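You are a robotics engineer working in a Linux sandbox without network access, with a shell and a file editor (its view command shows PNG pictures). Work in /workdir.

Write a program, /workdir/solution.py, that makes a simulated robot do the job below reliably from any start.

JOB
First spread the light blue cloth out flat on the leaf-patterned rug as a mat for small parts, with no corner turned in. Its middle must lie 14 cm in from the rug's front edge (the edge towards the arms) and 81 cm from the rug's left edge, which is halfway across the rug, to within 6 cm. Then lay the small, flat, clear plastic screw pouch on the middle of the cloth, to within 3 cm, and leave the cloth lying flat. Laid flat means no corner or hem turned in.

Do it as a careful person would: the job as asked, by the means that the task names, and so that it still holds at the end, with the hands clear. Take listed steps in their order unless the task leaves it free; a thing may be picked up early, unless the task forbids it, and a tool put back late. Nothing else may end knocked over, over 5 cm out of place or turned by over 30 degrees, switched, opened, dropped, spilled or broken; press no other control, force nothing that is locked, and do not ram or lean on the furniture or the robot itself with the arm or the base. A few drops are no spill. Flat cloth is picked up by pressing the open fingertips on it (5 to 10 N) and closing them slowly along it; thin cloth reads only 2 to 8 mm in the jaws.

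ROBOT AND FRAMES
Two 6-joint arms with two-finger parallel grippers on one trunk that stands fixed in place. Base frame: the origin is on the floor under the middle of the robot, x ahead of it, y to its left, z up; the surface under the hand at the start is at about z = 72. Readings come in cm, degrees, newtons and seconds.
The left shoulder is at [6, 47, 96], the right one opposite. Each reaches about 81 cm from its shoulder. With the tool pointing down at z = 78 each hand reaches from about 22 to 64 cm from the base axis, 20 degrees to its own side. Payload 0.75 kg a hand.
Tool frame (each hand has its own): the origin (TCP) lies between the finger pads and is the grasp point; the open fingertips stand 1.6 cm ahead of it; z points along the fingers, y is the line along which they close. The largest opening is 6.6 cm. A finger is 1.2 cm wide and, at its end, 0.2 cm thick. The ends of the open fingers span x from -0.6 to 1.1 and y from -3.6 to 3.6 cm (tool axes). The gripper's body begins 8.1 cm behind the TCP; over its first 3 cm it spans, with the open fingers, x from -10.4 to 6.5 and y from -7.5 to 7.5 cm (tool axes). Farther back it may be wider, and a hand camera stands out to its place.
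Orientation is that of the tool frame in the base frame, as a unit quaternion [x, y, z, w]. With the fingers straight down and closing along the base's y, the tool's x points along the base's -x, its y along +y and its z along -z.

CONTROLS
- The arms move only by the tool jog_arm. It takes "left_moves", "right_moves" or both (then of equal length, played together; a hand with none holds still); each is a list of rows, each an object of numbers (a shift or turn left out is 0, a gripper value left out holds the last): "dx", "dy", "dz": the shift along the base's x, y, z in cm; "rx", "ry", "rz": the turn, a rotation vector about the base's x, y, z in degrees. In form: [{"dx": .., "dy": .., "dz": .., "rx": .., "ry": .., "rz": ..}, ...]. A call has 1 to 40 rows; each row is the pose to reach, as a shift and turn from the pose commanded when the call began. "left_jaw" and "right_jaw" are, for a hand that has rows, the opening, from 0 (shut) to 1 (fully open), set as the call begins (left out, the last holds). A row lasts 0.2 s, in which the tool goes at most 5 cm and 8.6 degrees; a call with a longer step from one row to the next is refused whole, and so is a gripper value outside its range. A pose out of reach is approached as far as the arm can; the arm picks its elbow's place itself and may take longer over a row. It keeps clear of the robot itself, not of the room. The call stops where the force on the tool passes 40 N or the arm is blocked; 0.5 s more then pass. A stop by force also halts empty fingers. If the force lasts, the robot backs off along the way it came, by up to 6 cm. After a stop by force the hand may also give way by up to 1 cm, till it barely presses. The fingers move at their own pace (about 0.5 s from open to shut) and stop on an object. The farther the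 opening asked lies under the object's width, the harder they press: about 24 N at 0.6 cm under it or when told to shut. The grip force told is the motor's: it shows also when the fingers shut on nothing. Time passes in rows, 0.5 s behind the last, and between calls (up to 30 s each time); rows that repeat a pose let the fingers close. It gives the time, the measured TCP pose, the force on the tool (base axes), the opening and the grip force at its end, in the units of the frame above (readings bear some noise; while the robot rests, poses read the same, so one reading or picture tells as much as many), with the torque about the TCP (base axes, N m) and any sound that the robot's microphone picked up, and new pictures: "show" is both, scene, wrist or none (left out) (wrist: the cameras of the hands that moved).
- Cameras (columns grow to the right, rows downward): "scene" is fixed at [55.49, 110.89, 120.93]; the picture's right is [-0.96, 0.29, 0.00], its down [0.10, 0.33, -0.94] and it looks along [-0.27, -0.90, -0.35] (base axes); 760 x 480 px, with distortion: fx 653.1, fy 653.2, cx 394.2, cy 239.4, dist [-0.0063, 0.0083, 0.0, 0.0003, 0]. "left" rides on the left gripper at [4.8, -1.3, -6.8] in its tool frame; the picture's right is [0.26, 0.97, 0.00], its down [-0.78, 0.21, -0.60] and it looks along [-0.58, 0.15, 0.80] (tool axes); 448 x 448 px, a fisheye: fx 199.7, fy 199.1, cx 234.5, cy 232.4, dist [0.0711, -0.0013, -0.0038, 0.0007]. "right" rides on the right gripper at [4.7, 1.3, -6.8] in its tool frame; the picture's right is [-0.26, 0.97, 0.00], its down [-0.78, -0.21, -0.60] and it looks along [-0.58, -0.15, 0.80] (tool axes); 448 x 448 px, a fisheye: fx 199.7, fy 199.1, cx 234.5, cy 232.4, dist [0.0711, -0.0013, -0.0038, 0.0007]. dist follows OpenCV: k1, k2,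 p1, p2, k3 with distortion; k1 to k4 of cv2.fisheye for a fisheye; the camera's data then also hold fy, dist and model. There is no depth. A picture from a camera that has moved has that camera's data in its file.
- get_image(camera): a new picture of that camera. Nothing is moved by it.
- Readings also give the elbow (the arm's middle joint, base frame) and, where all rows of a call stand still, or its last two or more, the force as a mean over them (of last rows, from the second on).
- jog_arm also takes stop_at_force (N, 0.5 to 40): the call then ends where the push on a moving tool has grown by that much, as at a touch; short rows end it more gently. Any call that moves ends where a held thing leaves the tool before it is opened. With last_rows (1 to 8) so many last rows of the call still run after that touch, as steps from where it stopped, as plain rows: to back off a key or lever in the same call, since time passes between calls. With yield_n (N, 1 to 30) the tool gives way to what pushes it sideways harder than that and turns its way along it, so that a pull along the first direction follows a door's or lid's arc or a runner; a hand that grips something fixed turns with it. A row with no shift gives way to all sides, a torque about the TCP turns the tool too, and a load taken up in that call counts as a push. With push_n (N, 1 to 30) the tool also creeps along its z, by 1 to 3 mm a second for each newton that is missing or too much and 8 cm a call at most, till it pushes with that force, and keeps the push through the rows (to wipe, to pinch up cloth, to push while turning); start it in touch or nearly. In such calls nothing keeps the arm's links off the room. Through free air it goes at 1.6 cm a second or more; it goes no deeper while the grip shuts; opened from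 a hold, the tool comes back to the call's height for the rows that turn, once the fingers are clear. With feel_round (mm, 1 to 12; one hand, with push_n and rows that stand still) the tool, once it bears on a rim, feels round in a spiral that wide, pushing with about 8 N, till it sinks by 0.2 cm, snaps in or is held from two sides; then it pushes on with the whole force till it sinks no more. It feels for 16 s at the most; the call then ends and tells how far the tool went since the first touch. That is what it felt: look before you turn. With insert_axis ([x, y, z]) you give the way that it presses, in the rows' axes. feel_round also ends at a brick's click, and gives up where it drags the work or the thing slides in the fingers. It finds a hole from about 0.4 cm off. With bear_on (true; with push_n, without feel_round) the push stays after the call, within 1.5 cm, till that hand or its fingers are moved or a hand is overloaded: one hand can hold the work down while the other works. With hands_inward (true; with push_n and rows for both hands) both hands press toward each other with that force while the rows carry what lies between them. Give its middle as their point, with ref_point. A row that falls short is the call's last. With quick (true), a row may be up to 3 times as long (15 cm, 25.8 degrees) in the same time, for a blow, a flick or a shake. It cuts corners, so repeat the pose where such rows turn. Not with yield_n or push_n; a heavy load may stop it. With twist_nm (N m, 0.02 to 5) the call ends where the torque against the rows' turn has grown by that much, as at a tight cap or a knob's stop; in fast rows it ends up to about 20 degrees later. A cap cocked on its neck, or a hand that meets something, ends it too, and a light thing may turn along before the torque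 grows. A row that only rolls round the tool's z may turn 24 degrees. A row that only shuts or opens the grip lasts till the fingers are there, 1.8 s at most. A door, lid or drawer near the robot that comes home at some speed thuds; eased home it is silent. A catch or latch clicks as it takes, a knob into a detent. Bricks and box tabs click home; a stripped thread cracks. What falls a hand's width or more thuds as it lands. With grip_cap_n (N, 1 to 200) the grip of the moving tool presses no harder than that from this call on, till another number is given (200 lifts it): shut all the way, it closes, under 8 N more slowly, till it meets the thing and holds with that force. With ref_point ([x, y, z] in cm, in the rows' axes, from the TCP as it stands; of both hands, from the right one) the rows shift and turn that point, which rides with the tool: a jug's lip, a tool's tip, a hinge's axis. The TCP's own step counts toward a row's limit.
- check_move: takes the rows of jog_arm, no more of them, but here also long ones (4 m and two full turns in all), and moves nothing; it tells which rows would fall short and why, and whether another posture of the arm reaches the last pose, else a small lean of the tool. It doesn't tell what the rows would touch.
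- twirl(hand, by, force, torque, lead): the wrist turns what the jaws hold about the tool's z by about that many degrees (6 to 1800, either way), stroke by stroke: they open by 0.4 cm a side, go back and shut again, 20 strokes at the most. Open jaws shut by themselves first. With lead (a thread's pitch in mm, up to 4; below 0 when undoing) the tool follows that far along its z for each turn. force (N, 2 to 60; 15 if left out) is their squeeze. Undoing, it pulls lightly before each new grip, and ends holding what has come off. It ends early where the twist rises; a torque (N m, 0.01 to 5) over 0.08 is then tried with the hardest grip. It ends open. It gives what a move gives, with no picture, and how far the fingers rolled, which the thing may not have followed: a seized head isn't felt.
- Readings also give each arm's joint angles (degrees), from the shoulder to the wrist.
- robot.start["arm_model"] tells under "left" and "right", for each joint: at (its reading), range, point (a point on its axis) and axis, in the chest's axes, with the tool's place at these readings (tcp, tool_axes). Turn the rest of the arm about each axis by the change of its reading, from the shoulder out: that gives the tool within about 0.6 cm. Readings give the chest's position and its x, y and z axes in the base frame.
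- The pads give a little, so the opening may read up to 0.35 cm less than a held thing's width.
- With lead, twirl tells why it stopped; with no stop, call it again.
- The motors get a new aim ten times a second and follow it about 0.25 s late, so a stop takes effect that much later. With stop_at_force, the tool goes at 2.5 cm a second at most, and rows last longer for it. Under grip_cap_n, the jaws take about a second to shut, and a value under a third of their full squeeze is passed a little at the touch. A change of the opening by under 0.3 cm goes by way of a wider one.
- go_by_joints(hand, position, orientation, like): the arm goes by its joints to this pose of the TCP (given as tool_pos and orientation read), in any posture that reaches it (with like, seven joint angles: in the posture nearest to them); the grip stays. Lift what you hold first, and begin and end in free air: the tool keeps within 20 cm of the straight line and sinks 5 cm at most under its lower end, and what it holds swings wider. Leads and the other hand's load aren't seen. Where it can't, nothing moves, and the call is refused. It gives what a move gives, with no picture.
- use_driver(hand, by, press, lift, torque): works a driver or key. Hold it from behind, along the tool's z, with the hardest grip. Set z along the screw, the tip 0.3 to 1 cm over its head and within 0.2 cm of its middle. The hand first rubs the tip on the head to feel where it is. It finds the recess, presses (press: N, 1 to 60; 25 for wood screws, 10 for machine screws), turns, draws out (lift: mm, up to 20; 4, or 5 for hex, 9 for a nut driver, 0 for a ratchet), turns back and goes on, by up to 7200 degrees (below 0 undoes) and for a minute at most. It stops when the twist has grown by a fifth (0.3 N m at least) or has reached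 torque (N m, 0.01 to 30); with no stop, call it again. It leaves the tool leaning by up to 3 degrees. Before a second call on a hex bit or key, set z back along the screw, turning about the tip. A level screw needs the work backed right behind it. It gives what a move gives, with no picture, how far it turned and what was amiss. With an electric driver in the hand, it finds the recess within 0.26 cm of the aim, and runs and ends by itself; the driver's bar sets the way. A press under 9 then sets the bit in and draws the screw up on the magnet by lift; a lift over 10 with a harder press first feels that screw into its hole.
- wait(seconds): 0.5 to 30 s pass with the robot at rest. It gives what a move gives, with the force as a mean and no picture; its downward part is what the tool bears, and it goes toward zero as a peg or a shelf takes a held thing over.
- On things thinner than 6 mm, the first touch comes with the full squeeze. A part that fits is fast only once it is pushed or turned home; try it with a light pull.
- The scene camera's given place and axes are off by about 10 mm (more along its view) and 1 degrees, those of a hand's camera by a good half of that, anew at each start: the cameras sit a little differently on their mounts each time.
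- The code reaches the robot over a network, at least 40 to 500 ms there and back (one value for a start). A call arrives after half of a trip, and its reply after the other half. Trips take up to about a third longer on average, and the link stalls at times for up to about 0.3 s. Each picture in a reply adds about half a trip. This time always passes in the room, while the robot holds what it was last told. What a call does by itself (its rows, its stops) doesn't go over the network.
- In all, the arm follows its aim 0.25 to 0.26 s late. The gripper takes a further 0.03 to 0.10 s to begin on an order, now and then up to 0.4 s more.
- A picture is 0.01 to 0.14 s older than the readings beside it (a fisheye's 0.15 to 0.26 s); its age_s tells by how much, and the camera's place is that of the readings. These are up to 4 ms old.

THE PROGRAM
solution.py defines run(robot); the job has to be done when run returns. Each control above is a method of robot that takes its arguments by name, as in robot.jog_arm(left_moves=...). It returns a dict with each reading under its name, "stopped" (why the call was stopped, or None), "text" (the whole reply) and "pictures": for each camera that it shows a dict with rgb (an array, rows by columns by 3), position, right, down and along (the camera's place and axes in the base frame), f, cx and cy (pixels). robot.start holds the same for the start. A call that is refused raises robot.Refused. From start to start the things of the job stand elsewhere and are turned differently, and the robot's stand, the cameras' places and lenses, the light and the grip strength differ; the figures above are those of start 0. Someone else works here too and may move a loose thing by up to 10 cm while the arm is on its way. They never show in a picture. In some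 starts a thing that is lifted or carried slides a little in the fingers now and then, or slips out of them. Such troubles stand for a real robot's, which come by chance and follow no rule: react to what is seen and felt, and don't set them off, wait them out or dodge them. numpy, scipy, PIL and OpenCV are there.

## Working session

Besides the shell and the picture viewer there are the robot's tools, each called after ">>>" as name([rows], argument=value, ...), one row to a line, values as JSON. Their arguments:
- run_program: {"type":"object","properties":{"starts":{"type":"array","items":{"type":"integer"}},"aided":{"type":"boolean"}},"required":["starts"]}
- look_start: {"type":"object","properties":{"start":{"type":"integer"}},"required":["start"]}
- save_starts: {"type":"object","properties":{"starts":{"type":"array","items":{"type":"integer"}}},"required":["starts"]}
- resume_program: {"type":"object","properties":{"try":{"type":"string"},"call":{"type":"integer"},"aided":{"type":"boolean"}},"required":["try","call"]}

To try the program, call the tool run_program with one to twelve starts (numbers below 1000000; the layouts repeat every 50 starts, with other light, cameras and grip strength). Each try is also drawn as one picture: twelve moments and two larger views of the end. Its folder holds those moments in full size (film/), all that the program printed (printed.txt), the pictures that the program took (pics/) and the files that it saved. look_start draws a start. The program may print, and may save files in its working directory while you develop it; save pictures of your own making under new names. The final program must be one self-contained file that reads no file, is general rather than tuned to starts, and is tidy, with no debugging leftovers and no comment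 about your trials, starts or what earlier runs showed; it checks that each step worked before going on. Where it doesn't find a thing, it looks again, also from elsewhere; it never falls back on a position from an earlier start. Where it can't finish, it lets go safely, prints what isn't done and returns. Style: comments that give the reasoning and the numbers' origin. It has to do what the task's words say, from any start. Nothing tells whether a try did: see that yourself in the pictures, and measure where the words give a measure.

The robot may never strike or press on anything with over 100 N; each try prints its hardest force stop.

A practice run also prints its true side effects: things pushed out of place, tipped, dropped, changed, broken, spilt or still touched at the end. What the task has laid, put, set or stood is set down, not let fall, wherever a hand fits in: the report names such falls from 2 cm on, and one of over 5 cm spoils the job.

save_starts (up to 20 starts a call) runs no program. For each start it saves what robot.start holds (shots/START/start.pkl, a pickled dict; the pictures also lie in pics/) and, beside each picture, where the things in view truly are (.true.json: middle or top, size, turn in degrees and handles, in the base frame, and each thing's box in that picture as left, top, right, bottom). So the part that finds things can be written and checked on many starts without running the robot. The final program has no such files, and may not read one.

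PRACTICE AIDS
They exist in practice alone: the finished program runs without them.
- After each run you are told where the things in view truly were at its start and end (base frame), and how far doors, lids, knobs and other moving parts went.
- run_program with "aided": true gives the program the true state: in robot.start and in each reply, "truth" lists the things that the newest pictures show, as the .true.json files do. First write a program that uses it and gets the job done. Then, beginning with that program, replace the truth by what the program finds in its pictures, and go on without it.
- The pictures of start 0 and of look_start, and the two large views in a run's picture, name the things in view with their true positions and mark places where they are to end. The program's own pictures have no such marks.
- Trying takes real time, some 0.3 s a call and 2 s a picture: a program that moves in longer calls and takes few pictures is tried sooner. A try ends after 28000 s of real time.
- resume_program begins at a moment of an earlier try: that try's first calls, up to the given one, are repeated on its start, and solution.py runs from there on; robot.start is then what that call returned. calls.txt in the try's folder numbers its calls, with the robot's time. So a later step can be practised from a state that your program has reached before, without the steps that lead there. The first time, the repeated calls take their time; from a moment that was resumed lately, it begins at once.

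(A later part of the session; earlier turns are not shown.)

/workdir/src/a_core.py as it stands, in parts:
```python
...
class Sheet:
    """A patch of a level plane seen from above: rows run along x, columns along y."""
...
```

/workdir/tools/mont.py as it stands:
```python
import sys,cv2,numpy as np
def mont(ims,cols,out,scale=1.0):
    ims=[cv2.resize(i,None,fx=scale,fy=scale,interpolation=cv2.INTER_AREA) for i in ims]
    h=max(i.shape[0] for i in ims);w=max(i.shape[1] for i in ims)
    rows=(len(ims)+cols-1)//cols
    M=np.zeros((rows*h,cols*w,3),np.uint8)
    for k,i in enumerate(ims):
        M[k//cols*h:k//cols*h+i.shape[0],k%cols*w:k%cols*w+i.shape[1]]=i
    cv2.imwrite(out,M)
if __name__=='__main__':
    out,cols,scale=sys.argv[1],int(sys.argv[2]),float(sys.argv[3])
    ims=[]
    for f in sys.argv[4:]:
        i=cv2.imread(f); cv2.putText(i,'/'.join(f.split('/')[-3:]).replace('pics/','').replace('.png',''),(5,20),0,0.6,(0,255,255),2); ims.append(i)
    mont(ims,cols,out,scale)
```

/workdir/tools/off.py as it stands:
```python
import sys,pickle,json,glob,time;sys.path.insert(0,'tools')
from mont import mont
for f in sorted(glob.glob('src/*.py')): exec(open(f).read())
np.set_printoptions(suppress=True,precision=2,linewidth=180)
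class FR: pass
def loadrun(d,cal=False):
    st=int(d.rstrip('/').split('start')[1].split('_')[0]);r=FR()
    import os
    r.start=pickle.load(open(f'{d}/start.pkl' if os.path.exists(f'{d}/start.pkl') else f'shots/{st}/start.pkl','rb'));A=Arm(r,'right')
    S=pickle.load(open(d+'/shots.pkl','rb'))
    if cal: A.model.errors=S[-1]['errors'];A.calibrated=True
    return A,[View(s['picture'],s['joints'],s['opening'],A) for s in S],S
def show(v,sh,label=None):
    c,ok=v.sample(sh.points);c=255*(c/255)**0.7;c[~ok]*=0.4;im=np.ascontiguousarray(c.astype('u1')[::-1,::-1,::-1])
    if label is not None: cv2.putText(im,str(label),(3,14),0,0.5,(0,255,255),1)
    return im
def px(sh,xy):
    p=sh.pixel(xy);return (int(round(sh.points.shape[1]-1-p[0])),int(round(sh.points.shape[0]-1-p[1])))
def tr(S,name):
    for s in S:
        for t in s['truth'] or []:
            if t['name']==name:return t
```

```bash
cd /workdir && cat > tools/lg.sh <<'E'
#!/bin/bash
# lg.sh dir from to : compact log
awk '/^cal/{f=1} f||/TEXT/' runs/$1/log.txt | sed -E 's/ +/ /g; s/\[ /[/g; s/ \]/]/g; s/\{[^j}]*\}//; s/tips=//; s/ n=[0-9]+//' | sed -n "${2:-1},${3:-400}p" | cut -c1-${4:-190}
E
chmod +x tools/lg.sh; tools/lg.sh 010_start13 1 75
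```

```text
cal 2 24 0.11427198644818064 [0. -0.13 0.62 2.43 -1.14 4.18 -0.26 0.3 0. -0. 0.28 0.11 -0.08 0.04 0.57 -0.53 -0.35]
 t=49 [44.08 -17.72 97.77] low=97.52 lean=28 roll=1.5 yaw=85 lag=[0.12 -0.25 -0.23] F=[-9.8 -6. -4.6] w=6.59 
 shot 9 TRUE cloth [42.2, -18.2, 72.1] top 72.2 sides [14.6 14.7 14.7 14.7] z [72.1 72.1 72.1 72.2] TRUE bag [51.0, -58.4, 72.2] yaw -171.0 tilt 0
ends [51.994054790557584, -110.9292318625946]
goal [68.61 -28.7]
 t=56 [46.78 -17.55 88.54] low=88.54 lean=0 roll=0.0 yaw=0 lag=[-0.03 -0.18 0.14] F=[-16.3 -12.2 -2.3] w=6.59 {'jaw': 6.6} 
 shot 10 TRUE cloth [42.2, -18.2, 72.1] top 72.2 sides [14.6 14.7 14.7 14.7] z [72.1 72.1 72.1 72.2] TRUE bag [51.0, -58.4, 72.2] yaw -171.0 tilt 0
SEEN True [41.77 -17.6] 222.4 [14.33 14.56 14.43 14.67]
drag [49.4 -24.3] 1.1855604992846906 30 [73.43 -33.3] [-41.31 -31.81] [-31.31 -21.81] None
drag [48.1 -9.8] 5.837635052722568 43 [73.55 -34.45] [50.95 -64.07] [60.95 -54.07] None
drag [35.1 -25.3] 16.949015477265355 55 [73.59 -39.42] [-130.91 16.97] [-120.91 26.97] 33.25
 t=64 [36.64 -23.5 76.33] low=76.01 lean=35 roll=0.3 yaw=-120 lag=[-0.02 0.04 0.63] F=[-0.2 1.8 4.6] w=2.18 {'jaw': 2.2} 
 shot 11 TRUE cloth [42.2, -18.2, 72.1] top 72.2 sides [14.6 14.7 14.7 14.7] z [72.1 72.1 72.1 72.2] TRUE bag [51.0, -58.4, 72.2] yaw -171.0 tilt 0
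corner shift [-0.13 0.01]
 t=67 [36.41 -23.72 73.13] low=72.81 lean=35 roll=0.3 yaw=-121 lag=[-0.23 -0.17 0.52] F=[-6. -4.7 5.5] w=2.18 
 t=68 [36.36 -23.76 72.95] low=72.63 lean=35 roll=0.3 yaw=-120 lag=[-0.28 -0.2 0.57] F=[-9.2 -6.9 5.9] w=2.18 
 t=69 [36.37 -23.75 72.68] low=72.36 lean=35 roll=0.1 yaw=-121 lag=[-0.26 -0.2 0.53] F=[-7.9 -6.2 6.6] w=2.18 
 t=71 [36.39 -23.74 72.63] low=72.31 lean=35 roll=0.1 yaw=-121 lag=[-0.24 -0.19 0.71] F=[-8.2 -7.5 7.4] w=2.18 
 t=72 [36.38 -23.72 72.61] low=72.29 lean=35 roll=0.1 yaw=-121 lag=[-0.25 -0.17 0.92] F=[-10.5 -9.3 11.3] w=2.18 
 t=74 [36.58 -23.62 72.6] low=72.28 lean=35 roll=0.4 yaw=-121 lag=[-0.07 -0.07 0.91] F=[-2.9 -2.6 10.] w=1.18 {'jaw': 1.3} 
 t=76 [36.63 -23.64 72.59] low=72.28 lean=35 roll=0.4 yaw=-120 lag=[-0.02 -0.09 0.91] F=[-2.7 -2.5 11.7] w=0.66 {'jaw': 0.7} 
 t=78 [36.64 -23.64 72.59] low=72.28 lean=35 roll=0.4 yaw=-120 lag=[-0.01 -0.09 0.91] F=[-2.2 -1.8 11.3] w=0.22 {'jaw': 0.0} 
 t=79 [36.64 -23.64 72.59] low=72.28 lean=35 roll=0.5 yaw=-120 lag=[-0.01 -0.09 0.91] F=[-2.5 -2.5 11.2] w=0.22 {'jaw': 0.0} 
 t=80 [36.65 -23.64 72.6] low=72.29 lean=35 roll=0.5 yaw=-120 lag=[-0.33 -0.4 0.11] F=[-5.2 -3.9 3.6] w=0.21 
 t=82 [36.65 -23.59 72.61] low=72.30 lean=35 roll=0.5 yaw=-121 lag=[-0.65 -0.64 -0.67] F=[-1.8 -0.9 -2.7] w=0.21 
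 t=83 [36.86 -23.44 72.9] low=72.59 lean=34 roll=0.6 yaw=-121 lag=[-0.74 -0.77 -1.17] F=[0.1 -0.8 -8.1] w=0.21 
 t=85 [37.11 -23.2 73.47] low=73.17 lean=33 roll=0.9 yaw=-121 lag=[-0.69 -0.72 -1.08] F=[4.4 5.1 -8.1] w=0.21 
 t=88 [36.28 -29.82 76.34] low=76.02 lean=36 roll=-0.8 yaw=-104 lag=[-0.43 -0.27 -0.59] F=[11. 9.9 -7.1] w=0.21 
 shot 12 TRUE cloth [39.0, -24.5, 72.8] top 76.7 sides [12.1 14.8 14.6 14.1] z [72.1 72.1 72.1 76.1] TRUE bag [51.0, -58.4, 72.2] yaw -171.0 tilt 0
holds [0.34 0.36 0.48 0.33 0.35 0.39]
 t=98 [51.49 -46.3 77.19] low=76.88 lean=34 roll=-0.0 yaw=-39 lag=[-0.47 0.07 0.28] F=[-10.2 -0.3 5.5] w=0.21 
 shot 13 TRUE cloth [47.0, -42.9, 73.0] top 77.6 sides [12. 14.8 14.6 13.9] z [72.1 72.1 72.1 77.] TRUE bag [51.0, -58.4, 72.2] yaw -171.0 tilt 0
holds [0.31 0.35 0.32 0.3 0.31 0.34]
 t=108 [73.98 -39.96 74.02] low=73.70 lean=35 roll=-0.3 yaw=26 lag=[-0.34 -0.31 -0.16] F=[-25.6 -1. 5.4] w=0.21 
 shot 14 TRUE cloth [67.3, -43.5, 72.7] top 74.5 sides [14.2 12.7 14.7 14.8] z [74. 72.6 72.5 72.5] TRUE bag [51.0, -58.5, 72.2] yaw -172.0 tilt 0
holds [0.37 0.33 0.33 0.42 0.33 0.34]
 t=109 [73.98 -39.9 73.74] low=73.43 lean=35 roll=-0.2 yaw=26 lag=[-0.34 -0.25 -0.04] F=[-9.1 -0.4 4.6] w=0.21 
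 t=111 [73.85 -39.87 73.2] low=72.89 lean=35 roll=-0.0 yaw=26 lag=[-0.47 -0.21 -0.18] F=[-22. -0.3 7.8] w=0.21 
 t=112 [74. -39.83 73.06] low=72.74 lean=35 roll=-0.1 yaw=26 lag=[-0.33 -0.18 0.07] F=[-21.9 -0.8 8.7] w=0.21 
 t=113 [74.14 -39.82 73.01] low=72.70 lean=35 roll=-0.1 yaw=26 lag=[-0.2 -0.16 0.42] F=[-22.1 -1.3 10.1] w=0.21 
 t=115 [74.28 -39.82 72.99] low=72.67 lean=36 roll=-0.3 yaw=26 lag=[-0.07 -0.16 0.79] F=[-21.7 -0.9 12.3] w=0.21 
 t=116 [74.37 -39.77 72.96] low=72.64 lean=36 roll=-0.5 yaw=26 lag=[0.02 -0.1 0.76] F=[-24.3 -2. 12.3] w=1.31 {'jaw': 1.3} 
 t=117 [74.39 -39.78 72.97] low=72.65 lean=36 roll=-0.7 yaw=26 lag=[0.04 -0.12 0.77] F=[-16.8 -1.7 10.5] w=2.17 {'jaw': 2.2} 
 t=119 [74.45 -39.83 72.98] low=72.65 lean=36 roll=-0.6 yaw=26 lag=[0.1 -0.17 0.78] F=[-20. -1.7 9.8] w=3.11 {'jaw': 3.2} 
 shot 15 TRUE cloth [67.4, -43.2, 72.5] top 73.6 sides [14.3 13.3 14.8 14.7] z [72.5 72.6 72.5 72.5] TRUE bag [51.0, -58.5, 72.2] yaw -172.0 tilt 0
 t=121 [74.44 -39.83 72.99] low=72.67 lean=36 roll=-0.6 yaw=26 lag=[-0.47 -0.18 -0.95] F=[3.1 -0.1 -1.5] w=3.12 
 t=123 [74.39 -39.77 73.02] low=72.70 lean=36 roll=-0.8 yaw=26 lag=[-1.04 -0.14 -2.67] F=[30.6 -0.3 -8.3] w=3.15 
 t=125 [74.73 -39.71 73.99] low=73.67 lean=36 roll=-0.9 yaw=26 lag=[-1.15 -0.11 -3.41] F=[3.6 0.4 -9.3] w=3.17 
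 t=127 [74.98 -39.68 74.67] low=74.34 lean=37 roll=-1.0 yaw=26 lag=[-1.11 -0.07 -3.47] F=[9.6 0.5 -8.5] w=3.17 
 t=129 [66.31 -39.85 78.17] low=77.85 lean=35 roll=0.6 yaw=27 lag=[-0.64 0.22 -2.21] F=[19.6 0.5 -8.4] w=3.17 
 t=132 [63.71 -42.36 86.07] low=85.91 lean=17 roll=0.3 yaw=-0 lag=[-0.54 -0.12 -2.32] F=[1. -1.2 -8.4] w=6.55 {'jaw': 6.6} 
 shot 16 TRUE cloth [67.4, -43.2, 72.5] top 73.3 sides [14.5 13.5 14.8 14.7] z [72.5 72.6 72.5 72.5] TRUE bag [51.0, -58.5, 72.2] yaw -172.0 tilt 0
SEEN True [67.31 -42.28] 217.7 [14.49 14.35 13.2 14.62]
drag [64.59 -32.61] 0.33445274666682323 15 [67.36 -21.1] [105.71 87.87] [95.71 77.87] None
drag [57.89 -45.61] 13.655888931238172 2 [59.19 -44.54] [-160.55 -163.29] [9.45 6.71] 0.0
 t=136 [60.05 -44.58 76.54] low=76.54 lean=1 roll=0.7 yaw=9 lag=[-0.1 0.22 0.43] F=[1. 1.2 5.1] w=2.17 {'jaw': 2.2} 
 shot 17 TRUE cloth [67.4, -43.2, 72.5] top 73.3 sides [14.5 13.5 14.8 14.7] z [72.5 72.6 72.5 72.5] TRUE bag [51.0, -58.5, 72.2] yaw -172.0 tilt 0
corner shift [-0.04 -0.1]
 t=138 [60. -44.86 76.31] low=76.31 lean=1 roll=0.7 yaw=9 lag=[-0.22 0.27 0.2] F=[-12. 0.4 4.4] w=2.17 
 t=141 [60.09 -44.93 73.49] low=73.49 lean=1 roll=0.6 yaw=9 lag=[-0.13 0.22 0.39] F=[2.5 -0.1 5.3] w=2.17 
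 t=142 [60.06 -44.92 73.17] low=73.17 lean=1 roll=0.6 yaw=9 lag=[-0.16 0.23 0.4] F=[-1.3 -0.5 5.5] w=2.17 
 t=144 [60.06 -44.94 72.84] low=72.84 lean=1 roll=0.6 yaw=9 lag=[-0.16 0.21 0.4] F=[2. 1.4 4.8] w=2.17 
 t=145 [60.1 -44.95 72.64] low=72.64 lean=1 roll=0.5 yaw=9 lag=[-0.12 0.2 0.53] F=[0.2 -0.2 7.3] w=2.17 
 t=146 [60.12 -44.96 72.61] low=72.61 lean=1 roll=0.5 yaw=9 lag=[-0.1 0.2 0.83] F=[-5.8 1.6 10.6] w=2.17 
 t=149 [60.23 -45.1 72.61] low=72.61 lean=1 roll=0.4 yaw=9 lag=[-0.01 0.06 0.83] F=[-6.7 -0.6 10.1] w=1.21 {'jaw': 1.3} 
 t=150 [60.25 -45.06 72.62] low=72.62 lean=1 roll=0.7 yaw=9 lag=[0.02 0.09 0.84] F=[-19. -0.6 8.9] w=0.59 {'jaw': 0.7} 
 t=152 [60.26 -45.07 72.63] low=72.63 lean=1 roll=0.7 yaw=9 lag=[0.03 0.08 0.85] F=[-19.8 -0.8 8.8] w=0.0 {'jaw': 0.0} 
 t=153 [60.27 -45.07 72.63] low=72.63 lean=1 roll=0.7 yaw=9 lag=[0.04 0.08 0.85] F=[-17.5 -1.5 9.3] w=0.0 {'jaw': 0.0} 
 t=154 [60.28 -45.08 72.61] low=72.61 lean=1 roll=0.6 yaw=9 lag=[-0.29 0.07 0.02] F=[16.8 0.3 5.3] w=0.0 
 t=156 [60.26 -45.09 72.65] low=72.65 lean=1 roll=0.6 yaw=9 lag=[-0.62 0.05 -0.76] F=[2.2 1. 0.] w=0.0 
 t=158 [60.31 -45.08 72.64] low=72.64 lean=1 roll=0.6 yaw=9 lag=[-0.87 0.04 -1.55] F=[22.8 0.9 -3.8] w=0.0 
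 t=159 [60.4 -45.04 72.91] low=72.90 lean=1 roll=0.5 yaw=9 lag=[-1.07 0.07 -2.07] F=[21. 1.4 -7.3] w=0.0 
 t=161 [58.79 -44.81 72.61] low=72.60 lean=1 roll=0.7 yaw=7 lag=[-0.39 -0.28 -0.91] F=[11. -1. -0.4] w=0.0 
 shot 18 TRUE cloth [65.9, -43.6, 72.5] top 73.2 sides [14.6 14. 14.7 14.5] z [72.5 72.6 72.5 72.5] TRUE bag [51.0, -58.5, 72.2] yaw -172.0 tilt 0
holds [0.35 0.32 0.34 0.31 0.33 0.33]
```

```bash
cd /workdir && tools/lg.sh 010_start24 | sed -E 's/ roll=[^ ]+//; s/lag=\[[^ ]+ [^ ]+ /lag=[/; s/TRUE //g'
```

```text
cal 2 23 0.1302384676261699 [0. 0.02 0.23 0.05 -2.6 -3.71 -0.45 0.58 0. 0. 0.12 -0.28 0.67 0.16 -0.47 -0.3 -1.28]
ends [41.28546337989602, -121.03705614394471]
goal [59.65 -39.29]
 t=43 [37.65 -28.74 88.49] low=88.49 lean=0 yaw=0 lag=[0.09] F=[-13.5 -8.5 -1.2] w=6.62 {'jaw': 6.6} 
 shot 9 cloth [32.2, -28.2, 72.1] top 72.2 sides [14.6 14.7 14.7 14.7] z [72.1 72.1 72.1 72.2] bag [26.6, -50.7, 72.2] yaw -86.0 tilt 0
SEEN True [32.94 -28.38] 219.6 [14.22 14.44 14.42 14.46]
drag [40.44 -35.14] 1.0842773712647216 31 [64.51 -43.59] [-42.05 -34.2] [-32.05 -24.2] 33.25
 t=47 [38.6 -33.54 75.93] low=75.62 lean=34 yaw=-32 lag=[0.23] F=[1.1 -0.6 5.9] w=2.19 {'jaw': 2.2} 
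 shot 10 cloth [32.2, -28.2, 72.1] top 72.2 sides [14.6 14.7 14.7 14.7] z [72.1 72.1 72.1 72.2] bag [26.6, -50.7, 72.2] yaw -86.0 tilt 0
corner shift [0.22 0.21]
 t=48 [38.54 -33.53 75.81] low=75.50 lean=34 yaw=-32 lag=[0.11] F=[-8.8 -6.7 6.4] w=2.19 
 t=49 [38.94 -33.17 75.81] low=75.51 lean=34 yaw=-32 lag=[0.11] F=[-8.8 -7.9 6.2] w=2.19 
 t=51 [38.71 -33.49 73.25] low=72.95 lean=33 yaw=-32 lag=[0.2] F=[-8.5 -6.3 8.] w=2.19 
 t=52 [38.74 -33.44 73.06] low=72.76 lean=33 yaw=-32 lag=[0.21] F=[-8.9 -5.7 8.1] w=2.19 
 t=53 [38.74 -33.42 72.88] low=72.57 lean=33 yaw=-32 lag=[0.23] F=[-7.8 -4.6 8.4] w=2.19 
 t=54 [38.75 -33.48 72.67] low=72.37 lean=33 yaw=-32 lag=[0.24] F=[-6.3 -5.5 7.8] w=2.19 
 t=55 [38.8 -33.47 72.59] low=72.29 lean=33 yaw=-32 lag=[0.36] F=[-7.4 -5.5 8.9] w=2.19 
 t=56 [38.9 -33.37 72.58] low=72.28 lean=34 yaw=-32 lag=[0.56] F=[-9.2 -5.4 13.8] w=2.19 
 t=57 [38.97 -33.32 72.58] low=72.28 lean=34 yaw=-32 lag=[0.56] F=[-7.2 -5.4 13.1] w=1.3 {'jaw': 1.3} 
 t=58 [39. -33.3 72.58] low=72.28 lean=34 yaw=-32 lag=[0.56] F=[-6.7 -5.4 11.4] w=0.63 {'jaw': 0.7} 
 t=60 [39.05 -33.33 72.55] low=72.25 lean=34 yaw=-32 lag=[0.53] F=[-8.1 -7. 14.1] w=0.15 {'jaw': 0.0} 
 t=60 [39.07 -33.31 72.55] low=72.25 lean=34 yaw=-32 lag=[0.53] F=[-8.5 -6.5 14.4] w=0.15 {'jaw': 0.0} 
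 t=62 [39.18 -33.2 72.54] low=72.24 lean=34 yaw=-32 lag=[-0.29] F=[1.6 2.5 -1.5] w=0.15 
 t=63 [39.15 -33.16 72.8] low=72.49 lean=34 yaw=-32 lag=[-0.85] F=[1.5 1. -10.] w=0.15 
 t=64 [39.39 -32.92 73.22] low=72.92 lean=34 yaw=-32 lag=[-0.99] F=[0.5 0.5 -9.2] w=0.15 
 t=67 [43.55 -35.62 76.19] low=75.89 lean=33 yaw=-22 lag=[-0.69] F=[-4.5 -0.6 -4.3] w=0.15 
 shot 11 cloth [36.7, -32.0, 73.1] top 77.0 sides [13.5 13.3 14.7 14.6] z [77. 72.1 72.1 72.2] bag [26.6, -50.7, 72.2] yaw -86.0 tilt 0
holds [0.23 0.25 0.29 0.26 0.29 0.26]
 t=72 [55.72 -35.57 76.69] low=76.39 lean=33 yaw=-1 lag=[-0.19] F=[-13.6 -3.9 6.1] w=0.15 
 shot 12 cloth [48.0, -34.9, 73.5] top 77.5 sides [13.6 13.4 14.8 14.6] z [77.5 72.5 72.1 72.6] bag [26.6, -50.7, 72.2] yaw -86.0 tilt 0
holds [0.24 0.27 0.27 0.25 0.27 0.27]
 t=76 [63.88 -43.33 73.43] low=73.13 lean=33 yaw=-24 lag=[-0.35] F=[-14.3 -3. 6.7] w=0.15 
 shot 13 cloth [56.6, -39.5, 72.7] top 74.1 sides [13.8 13.8 14.7 14.7] z [74.1 72.5 72.5 72.6] bag [26.6, -50.7, 72.2] yaw -86.0 tilt 0
holds [0.23 0.28 0.31 0.24 0.29 0.28]
 t=77 [63.83 -43.4 73.02] low=72.72 lean=33 yaw=-24 lag=[-0.41] F=[-17.1 -2.5 7.] w=0.15 
 t=78 [63.97 -43.42 72.92] low=72.62 lean=33 yaw=-24 lag=[-0.16] F=[-11.2 -0.3 8.] w=0.15 
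 t=79 [64.09 -43.43 72.93] low=72.63 lean=33 yaw=-24 lag=[0.2] F=[-17.4 -1.6 11.] w=0.15 
 t=80 [64.19 -43.44 72.93] low=72.62 lean=34 yaw=-24 lag=[0.55] F=[-17.7 -2.3 13.1] w=0.15 
 t=81 [64.32 -43.39 72.93] low=72.63 lean=34 yaw=-24 lag=[0.55] F=[-19.1 -2.8 11.2] w=1.46 {'jaw': 1.4} 
 t=82 [64.4 -43.32 72.94] low=72.63 lean=34 yaw=-24 lag=[0.55] F=[-12.9 -0.9 11.] w=2.46 {'jaw': 2.5} 
 t=83 [64.42 -43.29 72.95] low=72.65 lean=34 yaw=-24 lag=[0.56] F=[-12.9 -0.9 10.8] w=3.51 {'jaw': 3.6} 
 shot 14 cloth [57.0, -39.9, 72.5] top 73.6 sides [14.4 13.8 14.7 14.7] z [73.1 72.5 72.5 72.6] bag [26.6, -50.7, 72.2] yaw -86.0 tilt 0
 t=85 [64.53 -43.34 72.95] low=72.65 lean=34 yaw=-24 lag=[-1.2] F=[0. 1.3 -1.4] w=3.53 
 t=87 [64.63 -43.4 73.26] low=72.95 lean=34 yaw=-24 lag=[-2.66] F=[6.7 2.4 -9.3] w=3.56 
 t=88 [65.3 -43.3 74.95] low=74.63 lean=36 yaw=-24 lag=[-2.45] F=[20.1 4.7 -9.5] w=3.56 
 t=90 [56.84 -44.08 78.72] low=78.41 lean=34 yaw=-24 lag=[-1.64] F=[15.9 2.2 -8.8] w=3.56 
 t=92 [53.82 -39.23 86.63] low=86.45 lean=19 yaw=-0 lag=[-1.73] F=[-2.3 -0.8 -8.6] w=6.54 {'jaw': 6.6} 
 shot 15 cloth [57.0, -40.0, 72.5] top 73.1 sides [14.5 14.3 14.7 14.8] z [73.1 72.5 72.5 72.6] bag [26.6, -50.7, 72.2] yaw -86.0 tilt 0
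SEEN True [57.7 -40.05] 222.2 [14.77 14.66 14.48 14.58]
 t=95 [30.29 -50.84 86.3] low=86.30 lean=0 yaw=-0 lag=[-0.09] F=[14.2 -0.2 -4.8] w=6.54 {'jaw': 6.6} 
 shot 16 cloth [57.0, -40.0, 72.5] top 73.1 sides [14.5 14.3 14.7 14.8] z [73.1 72.5 72.5 72.6] bag [26.6, -50.7, 72.2] yaw -86.0 tilt 0
pouch 
 t=100 [27.67 -50.72 76.42] low=76.37 lean=5 yaw=-86 lag=[0.41] F=[3.8 -1.7 9.1] w=6.54 
 shot 17 cloth [57.0, -40.0, 72.5] top 73.1 sides [14.5 14.3 14.7 14.8] z [73.1 72.5 72.5 72.6] bag [26.6, -50.7, 72.2] yaw -86.0 tilt 0
close 
 t=101 [27.67 -50.66 74.3] low=74.25 lean=5 yaw=-85 lag=[0.47] F=[4.2 0.3 8.] w=6.54 
 t=102 [27.49 -50.79 74.25] low=74.20 lean=5 yaw=-86 lag=[0.42] F=[5.9 1.6 7.4] w=6.54 
 t=104 [27.37 -50.83 73.05] low=73.01 lean=5 yaw=-85 lag=[0.63] F=[3.9 1.5 7.2] w=6.54 
 t=105 [27.27 -50.78 72.76] low=72.71 lean=5 yaw=-86 lag=[0.54] F=[1.2 1.1 7.5] w=6.54 
 t=106 [27.26 -50.75 72.49] low=72.44 lean=5 yaw=-86 lag=[0.47] F=[2.1 -1.6 7.4] w=6.54 
 t=107 [27.18 -50.71 72.29] low=72.24 lean=5 yaw=-86 lag=[0.47] F=[1.4 0.4 7.] w=6.54 
 t=108 [27.16 -50.7 72.12] low=72.07 lean=5 yaw=-86 lag=[0.5] F=[0.5 1. 11.3] w=6.61 
 t=108 [27.19 -50.75 72.11] low=72.06 lean=5 yaw=-86 lag=[0.69] F=[-2.3 4.9 26.4] w=6.62 
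 t=110 [27.2 -50.75 72.12] low=72.07 lean=5 yaw=-86 lag=[0.9] F=[-6.5 2.9 34.1] w=6.62 
 t=110 [26.75 -50.72 72.1] low=72.05 lean=5 yaw=-85 lag=[0.] F=[-2.3 -0.3 3.3] w=5.99 {'jaw': 5.4} stopped in row 1 (right hand): the force on the tool passed its limit at 51
 t=113 [26.71 -50.75 72.1] low=72.05 lean=5 yaw=-86 lag=[0.] F=[-3.2 -0.8 5.2] w=4.74 {'jaw': 0.0, 'grip_cap_n': 12.0} 
 shot 18 cloth [57.0, -40.0, 72.5] top 73.1 sides [14.5 14.3 14.7 14.8] z [73.1 72.5 72.5 72.6] bag [25.9, -50.8, 72.3] yaw -86.0 tilt 0
 t=114 [27.04 -50.74 72.41] low=72.36 lean=5 yaw=-86 lag=[-0.52] F=[-4.9 -0.9 -10.3] w=4.74 
 t=116 [27.66 -50.77 72.94] low=72.89 lean=6 yaw=-85 lag=[-0.5] F=[-2. 0.4 -11.5] w=4.74 
 t=118 [34.93 -48.17 74.35] low=74.31 lean=4 yaw=-51 lag=[-0.04] F=[-12. -1. 4.5] w=4.74 
 shot 19 cloth [57.0, -40.0, 72.5] top 73.1 sides [14.5 14.3 14.7 14.8] z [73.1 72.5 72.5 72.6] bag [34.3, -48.3, 74.5] yaw -52.0 tilt 0
 t=120 [42.47 -45.73 74.37] low=74.33 lean=4 yaw=-16 lag=[-0.02] F=[-12.7 -1.7 3.9] w=4.74 
 shot 20 cloth [57.0, -40.0, 72.5] top 73.1 sides [14.5 14.3 14.7 14.8] z [73.1 72.5 72.5 72.6] bag [41.9, -45.7, 74.6] yaw -17.0 tilt 1
 t=123 [49.7 -43.04 74.2] low=74.17 lean=4 yaw=7 lag=[-0.19] F=[-16.4 -2. 5.1] w=4.74 
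 shot 21 cloth [57.0, -40.0, 72.5] top 73.1 sides [14.5 14.3 14.7 14.8] z [73.1 72.5 72.5 72.6] bag [49.2, -43.0, 74.4] yaw 6.0 tilt 1
 t=125 [57.36 -40.28 73.93] low=73.89 lean=4 yaw=7 lag=[-0.46] F=[-20.9 -3.1 4.3] w=4.74 
 shot 22 cloth [57.0, -40.0, 72.5] top 73.1 sides [14.5 14.3 14.7 14.8] z [73.1 72.5 72.5 72.6] bag [56.9, -40.2, 74.1] yaw 6.0 tilt 1
 t=126 [57.34 -40.29 73.64] low=73.60 lean=4 yaw=7 lag=[-0.44] F=[-16.8 -2.9 5.4] w=4.74 
 t=127 [57.36 -40.29 73.4] low=73.36 lean=4 yaw=7 lag=[-0.37] F=[-13.8 -3. 5.2] w=4.74 
 t=128 [57.46 -40.26 73.17] low=73.13 lean=4 yaw=7 lag=[-0.29] F=[-6.6 -1.9 4.6] w=4.74 
 t=129 [57.36 -40.26 72.72] low=72.68 lean=4 yaw=7 lag=[-0.43] F=[-11.4 -2.4 5.4] w=4.74 
 t=130 [57.4 -40.24 72.61] low=72.58 lean=4 yaw=7 lag=[-0.23] F=[-17.5 -2.8 9.] w=4.74 
 t=132 [57.63 -40.09 72.61] low=72.57 lean=4 yaw=7 lag=[-0.24] F=[0.9 0.6 6.8] w=5.28 {'jaw': 5.3} 
 t=132 [57.67 -40.04 72.59] low=72.55 lean=4 yaw=7 lag=[-0.26] F=[-16.9 -2.4 7.5] w=5.87 {'jaw': 5.9} 
 shot 23 cloth [57.2, -40.4, 72.5] top 73.2 sides [14.2 14.5 14.7 14.7] z [73.2 72.5 72.5 72.6] bag [57.0, -40.2, 72.8] yaw 9.0 tilt 0
 t=134 [57.81 -39.97 72.71] low=72.67 lean=4 yaw=7 lag=[-2.] F=[10.3 1.4 -3.4] w=5.9 
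 t=136 [58.29 -39.9 73.84] low=73.79 lean=6 yaw=7 lag=[-2.62] F=[9.1 1.7 -8.6] w=5.9 
 t=137 [58.38 -39.91 74.27] low=74.21 lean=6 yaw=7 lag=[-2.8] F=[4.1 2.8 -8.7] w=5.9 
 t=139 [53.41 -40.42 78.31] low=78.27 lean=4 yaw=7 lag=[-2.07] F=[18.8 1.4 -6.4] w=5.9 
 t=140 [54.72 -40.78 84.41] low=84.30 lean=12 yaw=-1 lag=[-1.95] F=[18.3 2. -3.8] w=6.58 {'jaw': 6.6} 
 shot 24 cloth [57.2, -40.4, 72.5] top 73.2 sides [14.3 14.5 14.7 14.8] z [73.2 72.5 72.5 72.6] bag [57.0, -40.2, 72.8] yaw 9.0 tilt 0
 t=143 [33.62 -47.66 95.81] low=95.80 lean=1 yaw=-1 lag=[-0.57] F=[14.4 1. -0.3] w=6.58 {'jaw': 6.6} 
 shot 25 cloth [57.2, -40.4, 72.5] top 73.2 sides [14.3 14.5 14.7 14.8] z [73.2 72.5 72.5 72.6] bag [57.0, -40.2, 72.8] yaw 9.0 tilt 0
 t=146 [33.69 -65.11 96.13] low=96.13 lean=1 yaw=-0 lag=[-0.26] F=[-11.7 9.9 -5.3] w=6.58 {'jaw': 6.6} 
 shot 26 cloth [57.2, -40.4, 72.5] top 73.2 sides [14.3 14.5 14.7 14.8] z [73.2 72.5 72.5 72.6] bag [57.0, -40.2, 72.8] yaw 9.0 tilt 0
 t=149 [32.21 -29.68 96.09] low=96.08 lean=1 yaw=-1 lag=[-0.31] F=[-10.9 -8. -5.4] w=6.58 {'jaw': 6.6} 
 shot 27 cloth [57.2, -40.4, 72.5] top 73.2 sides [14.3 14.5 14.7 14.8] z [73.2 72.5 72.5 72.6] bag [57.0, -40.2, 72.8] yaw 9.0 tilt 0
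 t=152 [48.33 -36.83 96.24] low=96.24 lean=1 yaw=-1 lag=[-0.15] F=[-18. -3.8 -4.9] w=6.58 {'jaw': 6.6} 
 shot 28 cloth [57.2, -40.4, 72.5] top 73.2 sides [14.3 14.5 14.7 14.8] z [73.2 72.5 72.5 72.6] bag [57.0, -40.2, 72.8] yaw 9.0 tilt 0
 t=155 [49.38 -56.71 96.01] low=96.00 lean=1 yaw=-0 lag=[-0.38] F=[-18.3 5.4 -4.4] w=6.58 {'jaw': 6.6} 
 shot 29 cloth [57.2, -40.4, 72.5] top 73.2 sides [14.3 14.5 14.7 14.8] z [73.2 72.5 72.5 72.6] bag [57.0, -40.2, 72.8] yaw 9.0 tilt 0
```

```bash
cd /workdir && for s in 12 5; do echo == $s; tools/lg.sh 010_start$s | sed -E 's/TRUE //g' | grep -v "^ t=" | uniq -f2 | cut -c1-150; tools/lg.sh 010_start$s | grep -B3 "stopped\|TEXT" | cut -c1-160;  tools/lg.sh 010_start$s | grep "jaw': 0.0}" | cut -c1-160 | head -3; done
cat > tools/t16.py <<'E'
exec(open('tools/off.py').read())
ims=[]
for st,ks in ((24,(15,24)),(12,(15,-2,-1)),(5,(15,-2,-1))):
    A,V,S=loadrun(f'runs/010_start{st}',True)
    for k in ks:
        c=np.array(tr(S[k:],'microfibre cloth')['centre'])
        ims.append(show(V[k],Sheet(c[:2]-13,c[:2]+13,72.6,0.07),f'{st} v{k}'))
mont(ims,4,'view/a.png',1)
E
python3 tools/t16.py
```

```text
== 12
cal 2 19 0.11391970305405483 [0. 0.06 0.14 -0.98 -1.44 -1.72 -0.32 0.42 0. 0. 0.1 0.18 -0.16 -0.09 -0.39 0.08 0.03]
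ends [40.5798417027397, -121.04894783951366]
goal [64.31 -39.77]
 shot 9 cloth [37.1, -28.2, 72.1] top 72.2 sides [14.6 14.7 14.7 14.7] z [72.1 72.1 72.1 72.2] bag [40.3, -43.9, 72.2] yaw 47.0 tilt 0
SEEN True [37.66 -28.56] 219.4 [14.22 14.44 14.32 14.45]
drag [45.13 -35.33] 2.855137923897664 31 [69.35 -43.7] [-42.18 -34.] [-32.18 -24.] 38.0
 shot 10 cloth [37.1, -28.2, 72.1] top 72.2 sides [14.6 14.7 14.7 14.7] z [72.1 72.1 72.1 72.2] bag [40.3, -43.9, 72.2] yaw 47.0 tilt 0
corner shift [0.22 0.11]
 shot 11 cloth [41.5, -30.7, 72.9] top 75.8 sides [13.4 13.7 14.7 14.7] z [75.7 72.1 72.1 72.2] bag [40.3, -43.9, 72.2] yaw 47.0 tilt 0
holds [0.33 0.33 0.33 0.33 0.34 0.33]
 shot 12 cloth [52.7, -33.3, 73.4] top 76.9 sides [13.1 14.4 11. 14.7] z [76.5 73.3 72.1 72.6] bag [40.3, -43.9, 72.2] yaw 47.0 tilt 0
holds [0.31 0.32 0.34 0.3 0.32 0.33]
 shot 13 cloth [61.9, -38.9, 72.7] top 73.8 sides [14.1 13.9 10.4 14.8] z [72.6 72.8 72.5 72.6] bag [40.3, -43.9, 72.2] yaw 47.0 tilt 0
holds [0.31 0.37 0.41 0.31 0.33 0.31]
 shot 14 cloth [62.4, -39.0, 72.7] top 73.8 sides [14.2 13.9 10.4 14.7] z [73. 72.7 72.5 72.6] bag [40.3, -43.9, 72.2] yaw 47.0 tilt 0
 shot 15 cloth [62.5, -38.9, 72.7] top 74.0 sides [14.5 14.1 10.5 14.8] z [72.5 72.5 72.5 72.6] bag [40.3, -43.9, 72.2] yaw 47.0 tilt 0
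SEEN True [62.47 -39.51] 191.9 [14.04 14.5 10.61 14.55]
 shot 16 cloth [62.5, -38.9, 72.7] top 74.0 sides [14.5 14.1 10.5 14.8] z [72.5 72.5 72.5 72.6] bag [40.3, -43.9, 72.2] yaw 47.0 tilt 0
pouch 
 shot 17 cloth [62.5, -38.9, 72.7] top 74.0 sides [14.5 14.1 10.5 14.8] z [72.5 72.5 72.5 72.6] bag [40.3, -43.9, 72.2] yaw 47.0 tilt 0
close 
 shot 18 cloth [62.5, -38.9, 72.7] top 74.0 sides [14.5 14.1 10.5 14.8] z [72.5 72.5 72.5 72.6] bag [40.5, -44.1, 72.2] yaw 47.0 tilt 0
 shot 19 cloth [62.5, -38.9, 72.7] top 74.0 sides [14.5 14.1 10.5 14.8] z [72.5 72.5 72.5 72.6] bag [47.8, -42.3, 74.7] yaw 28.0 tilt 0
 shot 20 cloth [62.5, -38.9, 72.7] top 74.0 sides [14.5 14.1 10.5 14.8] z [72.5 72.5 72.5 72.6] bag [54.8, -40.8, 74.5] yaw 8.0 tilt 1
 shot 21 cloth [62.5, -38.9, 72.7] top 74.0 sides [14.5 14.1 10.5 14.8] z [72.5 72.5 72.5 72.6] bag [61.8, -39.2, 74.3] yaw 8.0 tilt 0
 shot 22 cloth [62.7, -39.2, 72.6] top 73.9 sides [14.6 14.4 10.4 14.7] z [72.5 72.8 72.5 72.6] bag [62.0, -39.3, 72.8] yaw 10.0 tilt 1
 shot 23 cloth [62.7, -39.2, 72.6] top 73.9 sides [14.5 14.4 10.5 14.8] z [72.5 72.8 72.5 72.6] bag [62.0, -39.3, 72.8] yaw 10.0 tilt 1
pouch 
 shot 24 cloth [62.7, -39.2, 72.6] top 73.9 sides [14.5 14.4 10.5 14.8] z [72.5 72.8 72.5 72.6] bag [62.0, -39.3, 72.8] yaw 10.0 tilt 1
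SEEN True [62.71 -39.88] 191.5 [13.89 14.81 10.69 14.56]
 t=68 [43.96 -33.46 72.6] low=72.25 lean=39 roll=0.2 yaw=-32 lag=[0.15 0. 0.78] F=[-6.4 -6.9 14.] w=0.1 {'jaw': 0.0} 
 t=69 [43.98 -33.44 72.61] low=72.26 lean=39 roll=0.1 yaw=-32 lag=[0.17 0.02 0.79] F=[-6.1 -5.7 12.8] w=0.1 {'jaw': 0.0} 
== 5
cal 2 26 0.12716113078174499 [0. -0.15 0.06 1.05 1.95 2.74 -0.23 0.17 0. -0. -0.22 0.24 0.23 0.2 0.09 0.09 1.78]
ends [40.87354082160747, -121.11678743647008]
goal [63.09 -39.46]
 shot 9 cloth [37.1, -28.2, 72.1] top 72.2 sides [14.6 14.7 14.7 14.7] z [72.1 72.1 72.1 72.2] bag [25.8, -51.2, 72.2] yaw 104.0 tilt 0
SEEN True [36.43 -28.06] 218.1 [14.33 14.35 14.32 14.45]
drag [44. -34.69] 1.5228677153604961 30 [67.86 -44.09] [-41.26 -31.12] [-31.26 -21.12] 33.25
 shot 10 cloth [37.1, -28.2, 72.1] top 72.2 sides [14.6 14.7 14.7 14.7] z [72.1 72.1 72.1 72.2] bag [25.8, -51.2, 72.2] yaw 104.0 tilt 0
corner shift [-0.1 0.12]
 shot 11 cloth [37.9, -28.1, 72.1] top 72.5 sides [14.4 14.6 14.7 14.8] z [72.1 72.1 72.1 72.2] bag [25.8, -51.2, 72.2] yaw 104.0 tilt 0
holds [-0.13 -0.09 -0.09 -0.05 -0.2 -0.15]
lost the cloth None
 shot 12 cloth [37.9, -28.1, 72.1] top 72.5 sides [14.4 14.6 14.7 14.8] z [72.1 72.1 72.1 72.2] bag [25.8, -51.2, 72.2] yaw 104.0 tilt 0
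SEEN True [37.09 -27.92] 213.4 [14. 14.21 14.27 14.55]
drag [44.9 -34.19] 0.8870851449355326 30 [67.93 -44.31] [-38.77 -37.06] [-28.77 -27.06] 33.25
 shot 16 cloth [37.9, -28.1, 72.1] top 72.5 sides [14.4 14.6 14.7 14.8] z [72.1 72.1 72.1 72.2] bag [25.8, -51.2, 72.2] yaw 104.0 tilt 0
corner shift [-0.06 0.05]
 shot 17 cloth [43.2, -31.5, 73.2] top 76.9 sides [12.8 13.9 14.7 14.6] z [76.3 72.1 72.1 72.2] bag [25.8, -51.2, 72.2] yaw 104.0 tilt 0
holds [0.31 0.31 0.35 0.31 0.31 0.3]
 shot 18 cloth [53.0, -34.4, 73.5] top 77.0 sides [12.5 14.2 14.7 14.6] z [76.5 72.5 72.1 72.6] bag [25.8, -51.2, 72.2] yaw 104.0 tilt 0
holds [-0.09 0.3 0.31 0.25 0.31 0.32]
 shot 19 cloth [61.7, -40.1, 72.6] top 73.8 sides [13.7 14.3 14.7 14.8] z [73. 72.5 72.5 72.6] bag [25.8, -51.2, 72.2] yaw 104.0 tilt 0
holds [0.27 0.36 0.31 0.25 0.34 0.35]
 shot 20 cloth [61.9, -40.3, 72.5] top 72.9 sides [14.1 14.5 14.8 14.8] z [72.6 72.5 72.5 72.6] bag [25.8, -51.2, 72.2] yaw 104.0 tilt 0
 shot 21 cloth [61.9, -40.4, 72.5] top 72.9 sides [14.3 14.7 14.7 14.9] z [72.7 72.5 72.5 72.6] bag [25.8, -51.2, 72.2] yaw 104.0 tilt 0
SEEN True [61.21 -40.] 221.2 [14.24 14.58 14.63 14.67]
 shot 22 cloth [61.9, -40.4, 72.5] top 72.9 sides [14.3 14.7 14.7 14.9] z [72.7 72.5 72.5 72.6] bag [25.8, -51.2, 72.2] yaw 104.0 tilt 0
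pouch 
 shot 23 cloth [61.9, -40.4, 72.5] top 72.9 sides [14.3 14.7 14.7 14.9] z [72.7 72.5 72.5 72.6] bag [25.8, -51.2, 72.2] yaw 104.0 tilt 0
close 
 shot 24 cloth [61.9, -40.4, 72.5] top 72.9 sides [14.3 14.7 14.7 14.9] z [72.7 72.5 72.5 72.6] bag [25.9, -51.3, 72.3] yaw 103.0 tilt 0
 shot 25 cloth [61.9, -40.4, 72.5] top 72.9 sides [14.3 14.7 14.7 14.9] z [72.7 72.5 72.5 72.6] bag [33.2, -49.2, 74.7] yaw 129.0 tilt 3
 shot 26 cloth [61.9, -40.4, 72.5] top 72.9 sides [14.3 14.7 14.7 14.9] z [72.7 72.5 72.5 72.6] bag [40.0, -47.2, 74.6] yaw 154.0 tilt 3
 shot 27 cloth [61.9, -40.4, 72.5] top 72.9 sides [14.3 14.7 14.7 14.9] z [72.7 72.5 72.5 72.6] bag [46.9, -45.1, 74.5] yaw 179.0 tilt 3
 shot 28 cloth [61.9, -40.4, 72.5] top 72.9 sides [14.3 14.7 14.7 14.9] z [72.7 72.5 72.5 72.6] bag [53.8, -43.0, 74.3] yaw -173.0 tilt 4
 shot 29 cloth [61.9, -40.4, 72.5] top 72.9 sides [14.3 14.7 14.7 14.9] z [72.7 72.5 72.5 72.6] bag [60.8, -40.7, 74.0] yaw -173.0 tilt 4
 shot 30 cloth [62.1, -40.8, 72.5] top 72.9 sides [14.4 14.6 14.5 14.6] z [72.7 72.5 72.5 72.6] bag [61.2, -40.4, 72.8] yaw -166.0 tilt 0
 shot 31 cloth [62.1, -40.8, 72.5] top 72.9 sides [14.3 14.6 14.6 14.8] z [72.7 72.5 72.5 72.6] bag [61.3, -40.4, 72.8] yaw -166.0 tilt 0
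pouch 
 shot 33 cloth [62.1, -40.8, 72.5] top 72.9 sides [14.3 14.6 14.6 14.8] z [72.7 72.5 72.5 72.6] bag [61.3, -40.4, 72.8] yaw -166.0 tilt 0
SEEN True [61.41 -40.49] 217.9 [14.17 14.67 14.31 14.51]
 t=146 [25.21 -51.57 72.05] low=71.98 lean=7 roll=-0.2 yaw=-76 lag=[-0.21 -0.02 -0.06] F=[-3.2 2.4 5.5] w=6.63 
 t=147 [25.24 -51.59 71.96] low=71.89 lean=7 roll=-0.2 yaw=-76 lag=[-0.2 -0.01 0.05] F=[-8.9 3.4 11.9] w=6.52 
 t=148 [25.33 -51.66 71.95] low=71.88 lean=7 roll=-0.0 yaw=-76 lag=[-0.13 -0.05 0.24] F=[-11.3 3.7 18.6] w=6.46 
 t=148 [25.57 -51.61 71.95] low=71.87 lean=8 roll=0.6 yaw=-76 lag=[0. 0. 0.] F=[3.7 6.1 4.1] w=5.98 {'jaw': 5.4} stopped in row 1 (right hand): the force on the
 t=60 [42.66 -33.09 72.31] low=72.00 lean=35 roll=0.6 yaw=-31 lag=[0.1 0.02 0.84] F=[-2.7 -1.4 10.8] w=0.0 {'jaw': 0.0} 
 t=61 [42.67 -33.09 72.32] low=72.00 lean=35 roll=0.6 yaw=-31 lag=[0.11 0.02 0.84] F=[-1.9 -1.6 12.7] w=0.0 {'jaw': 0.0} 
 t=96 [43.5 -32.71 72.33] low=72.01 lean=35 roll=0.5 yaw=-29 lag=[0.09 -0.03 0.86] F=[-5.6 -5.6 14.] w=0.13 {'jaw': 0.0} 
```

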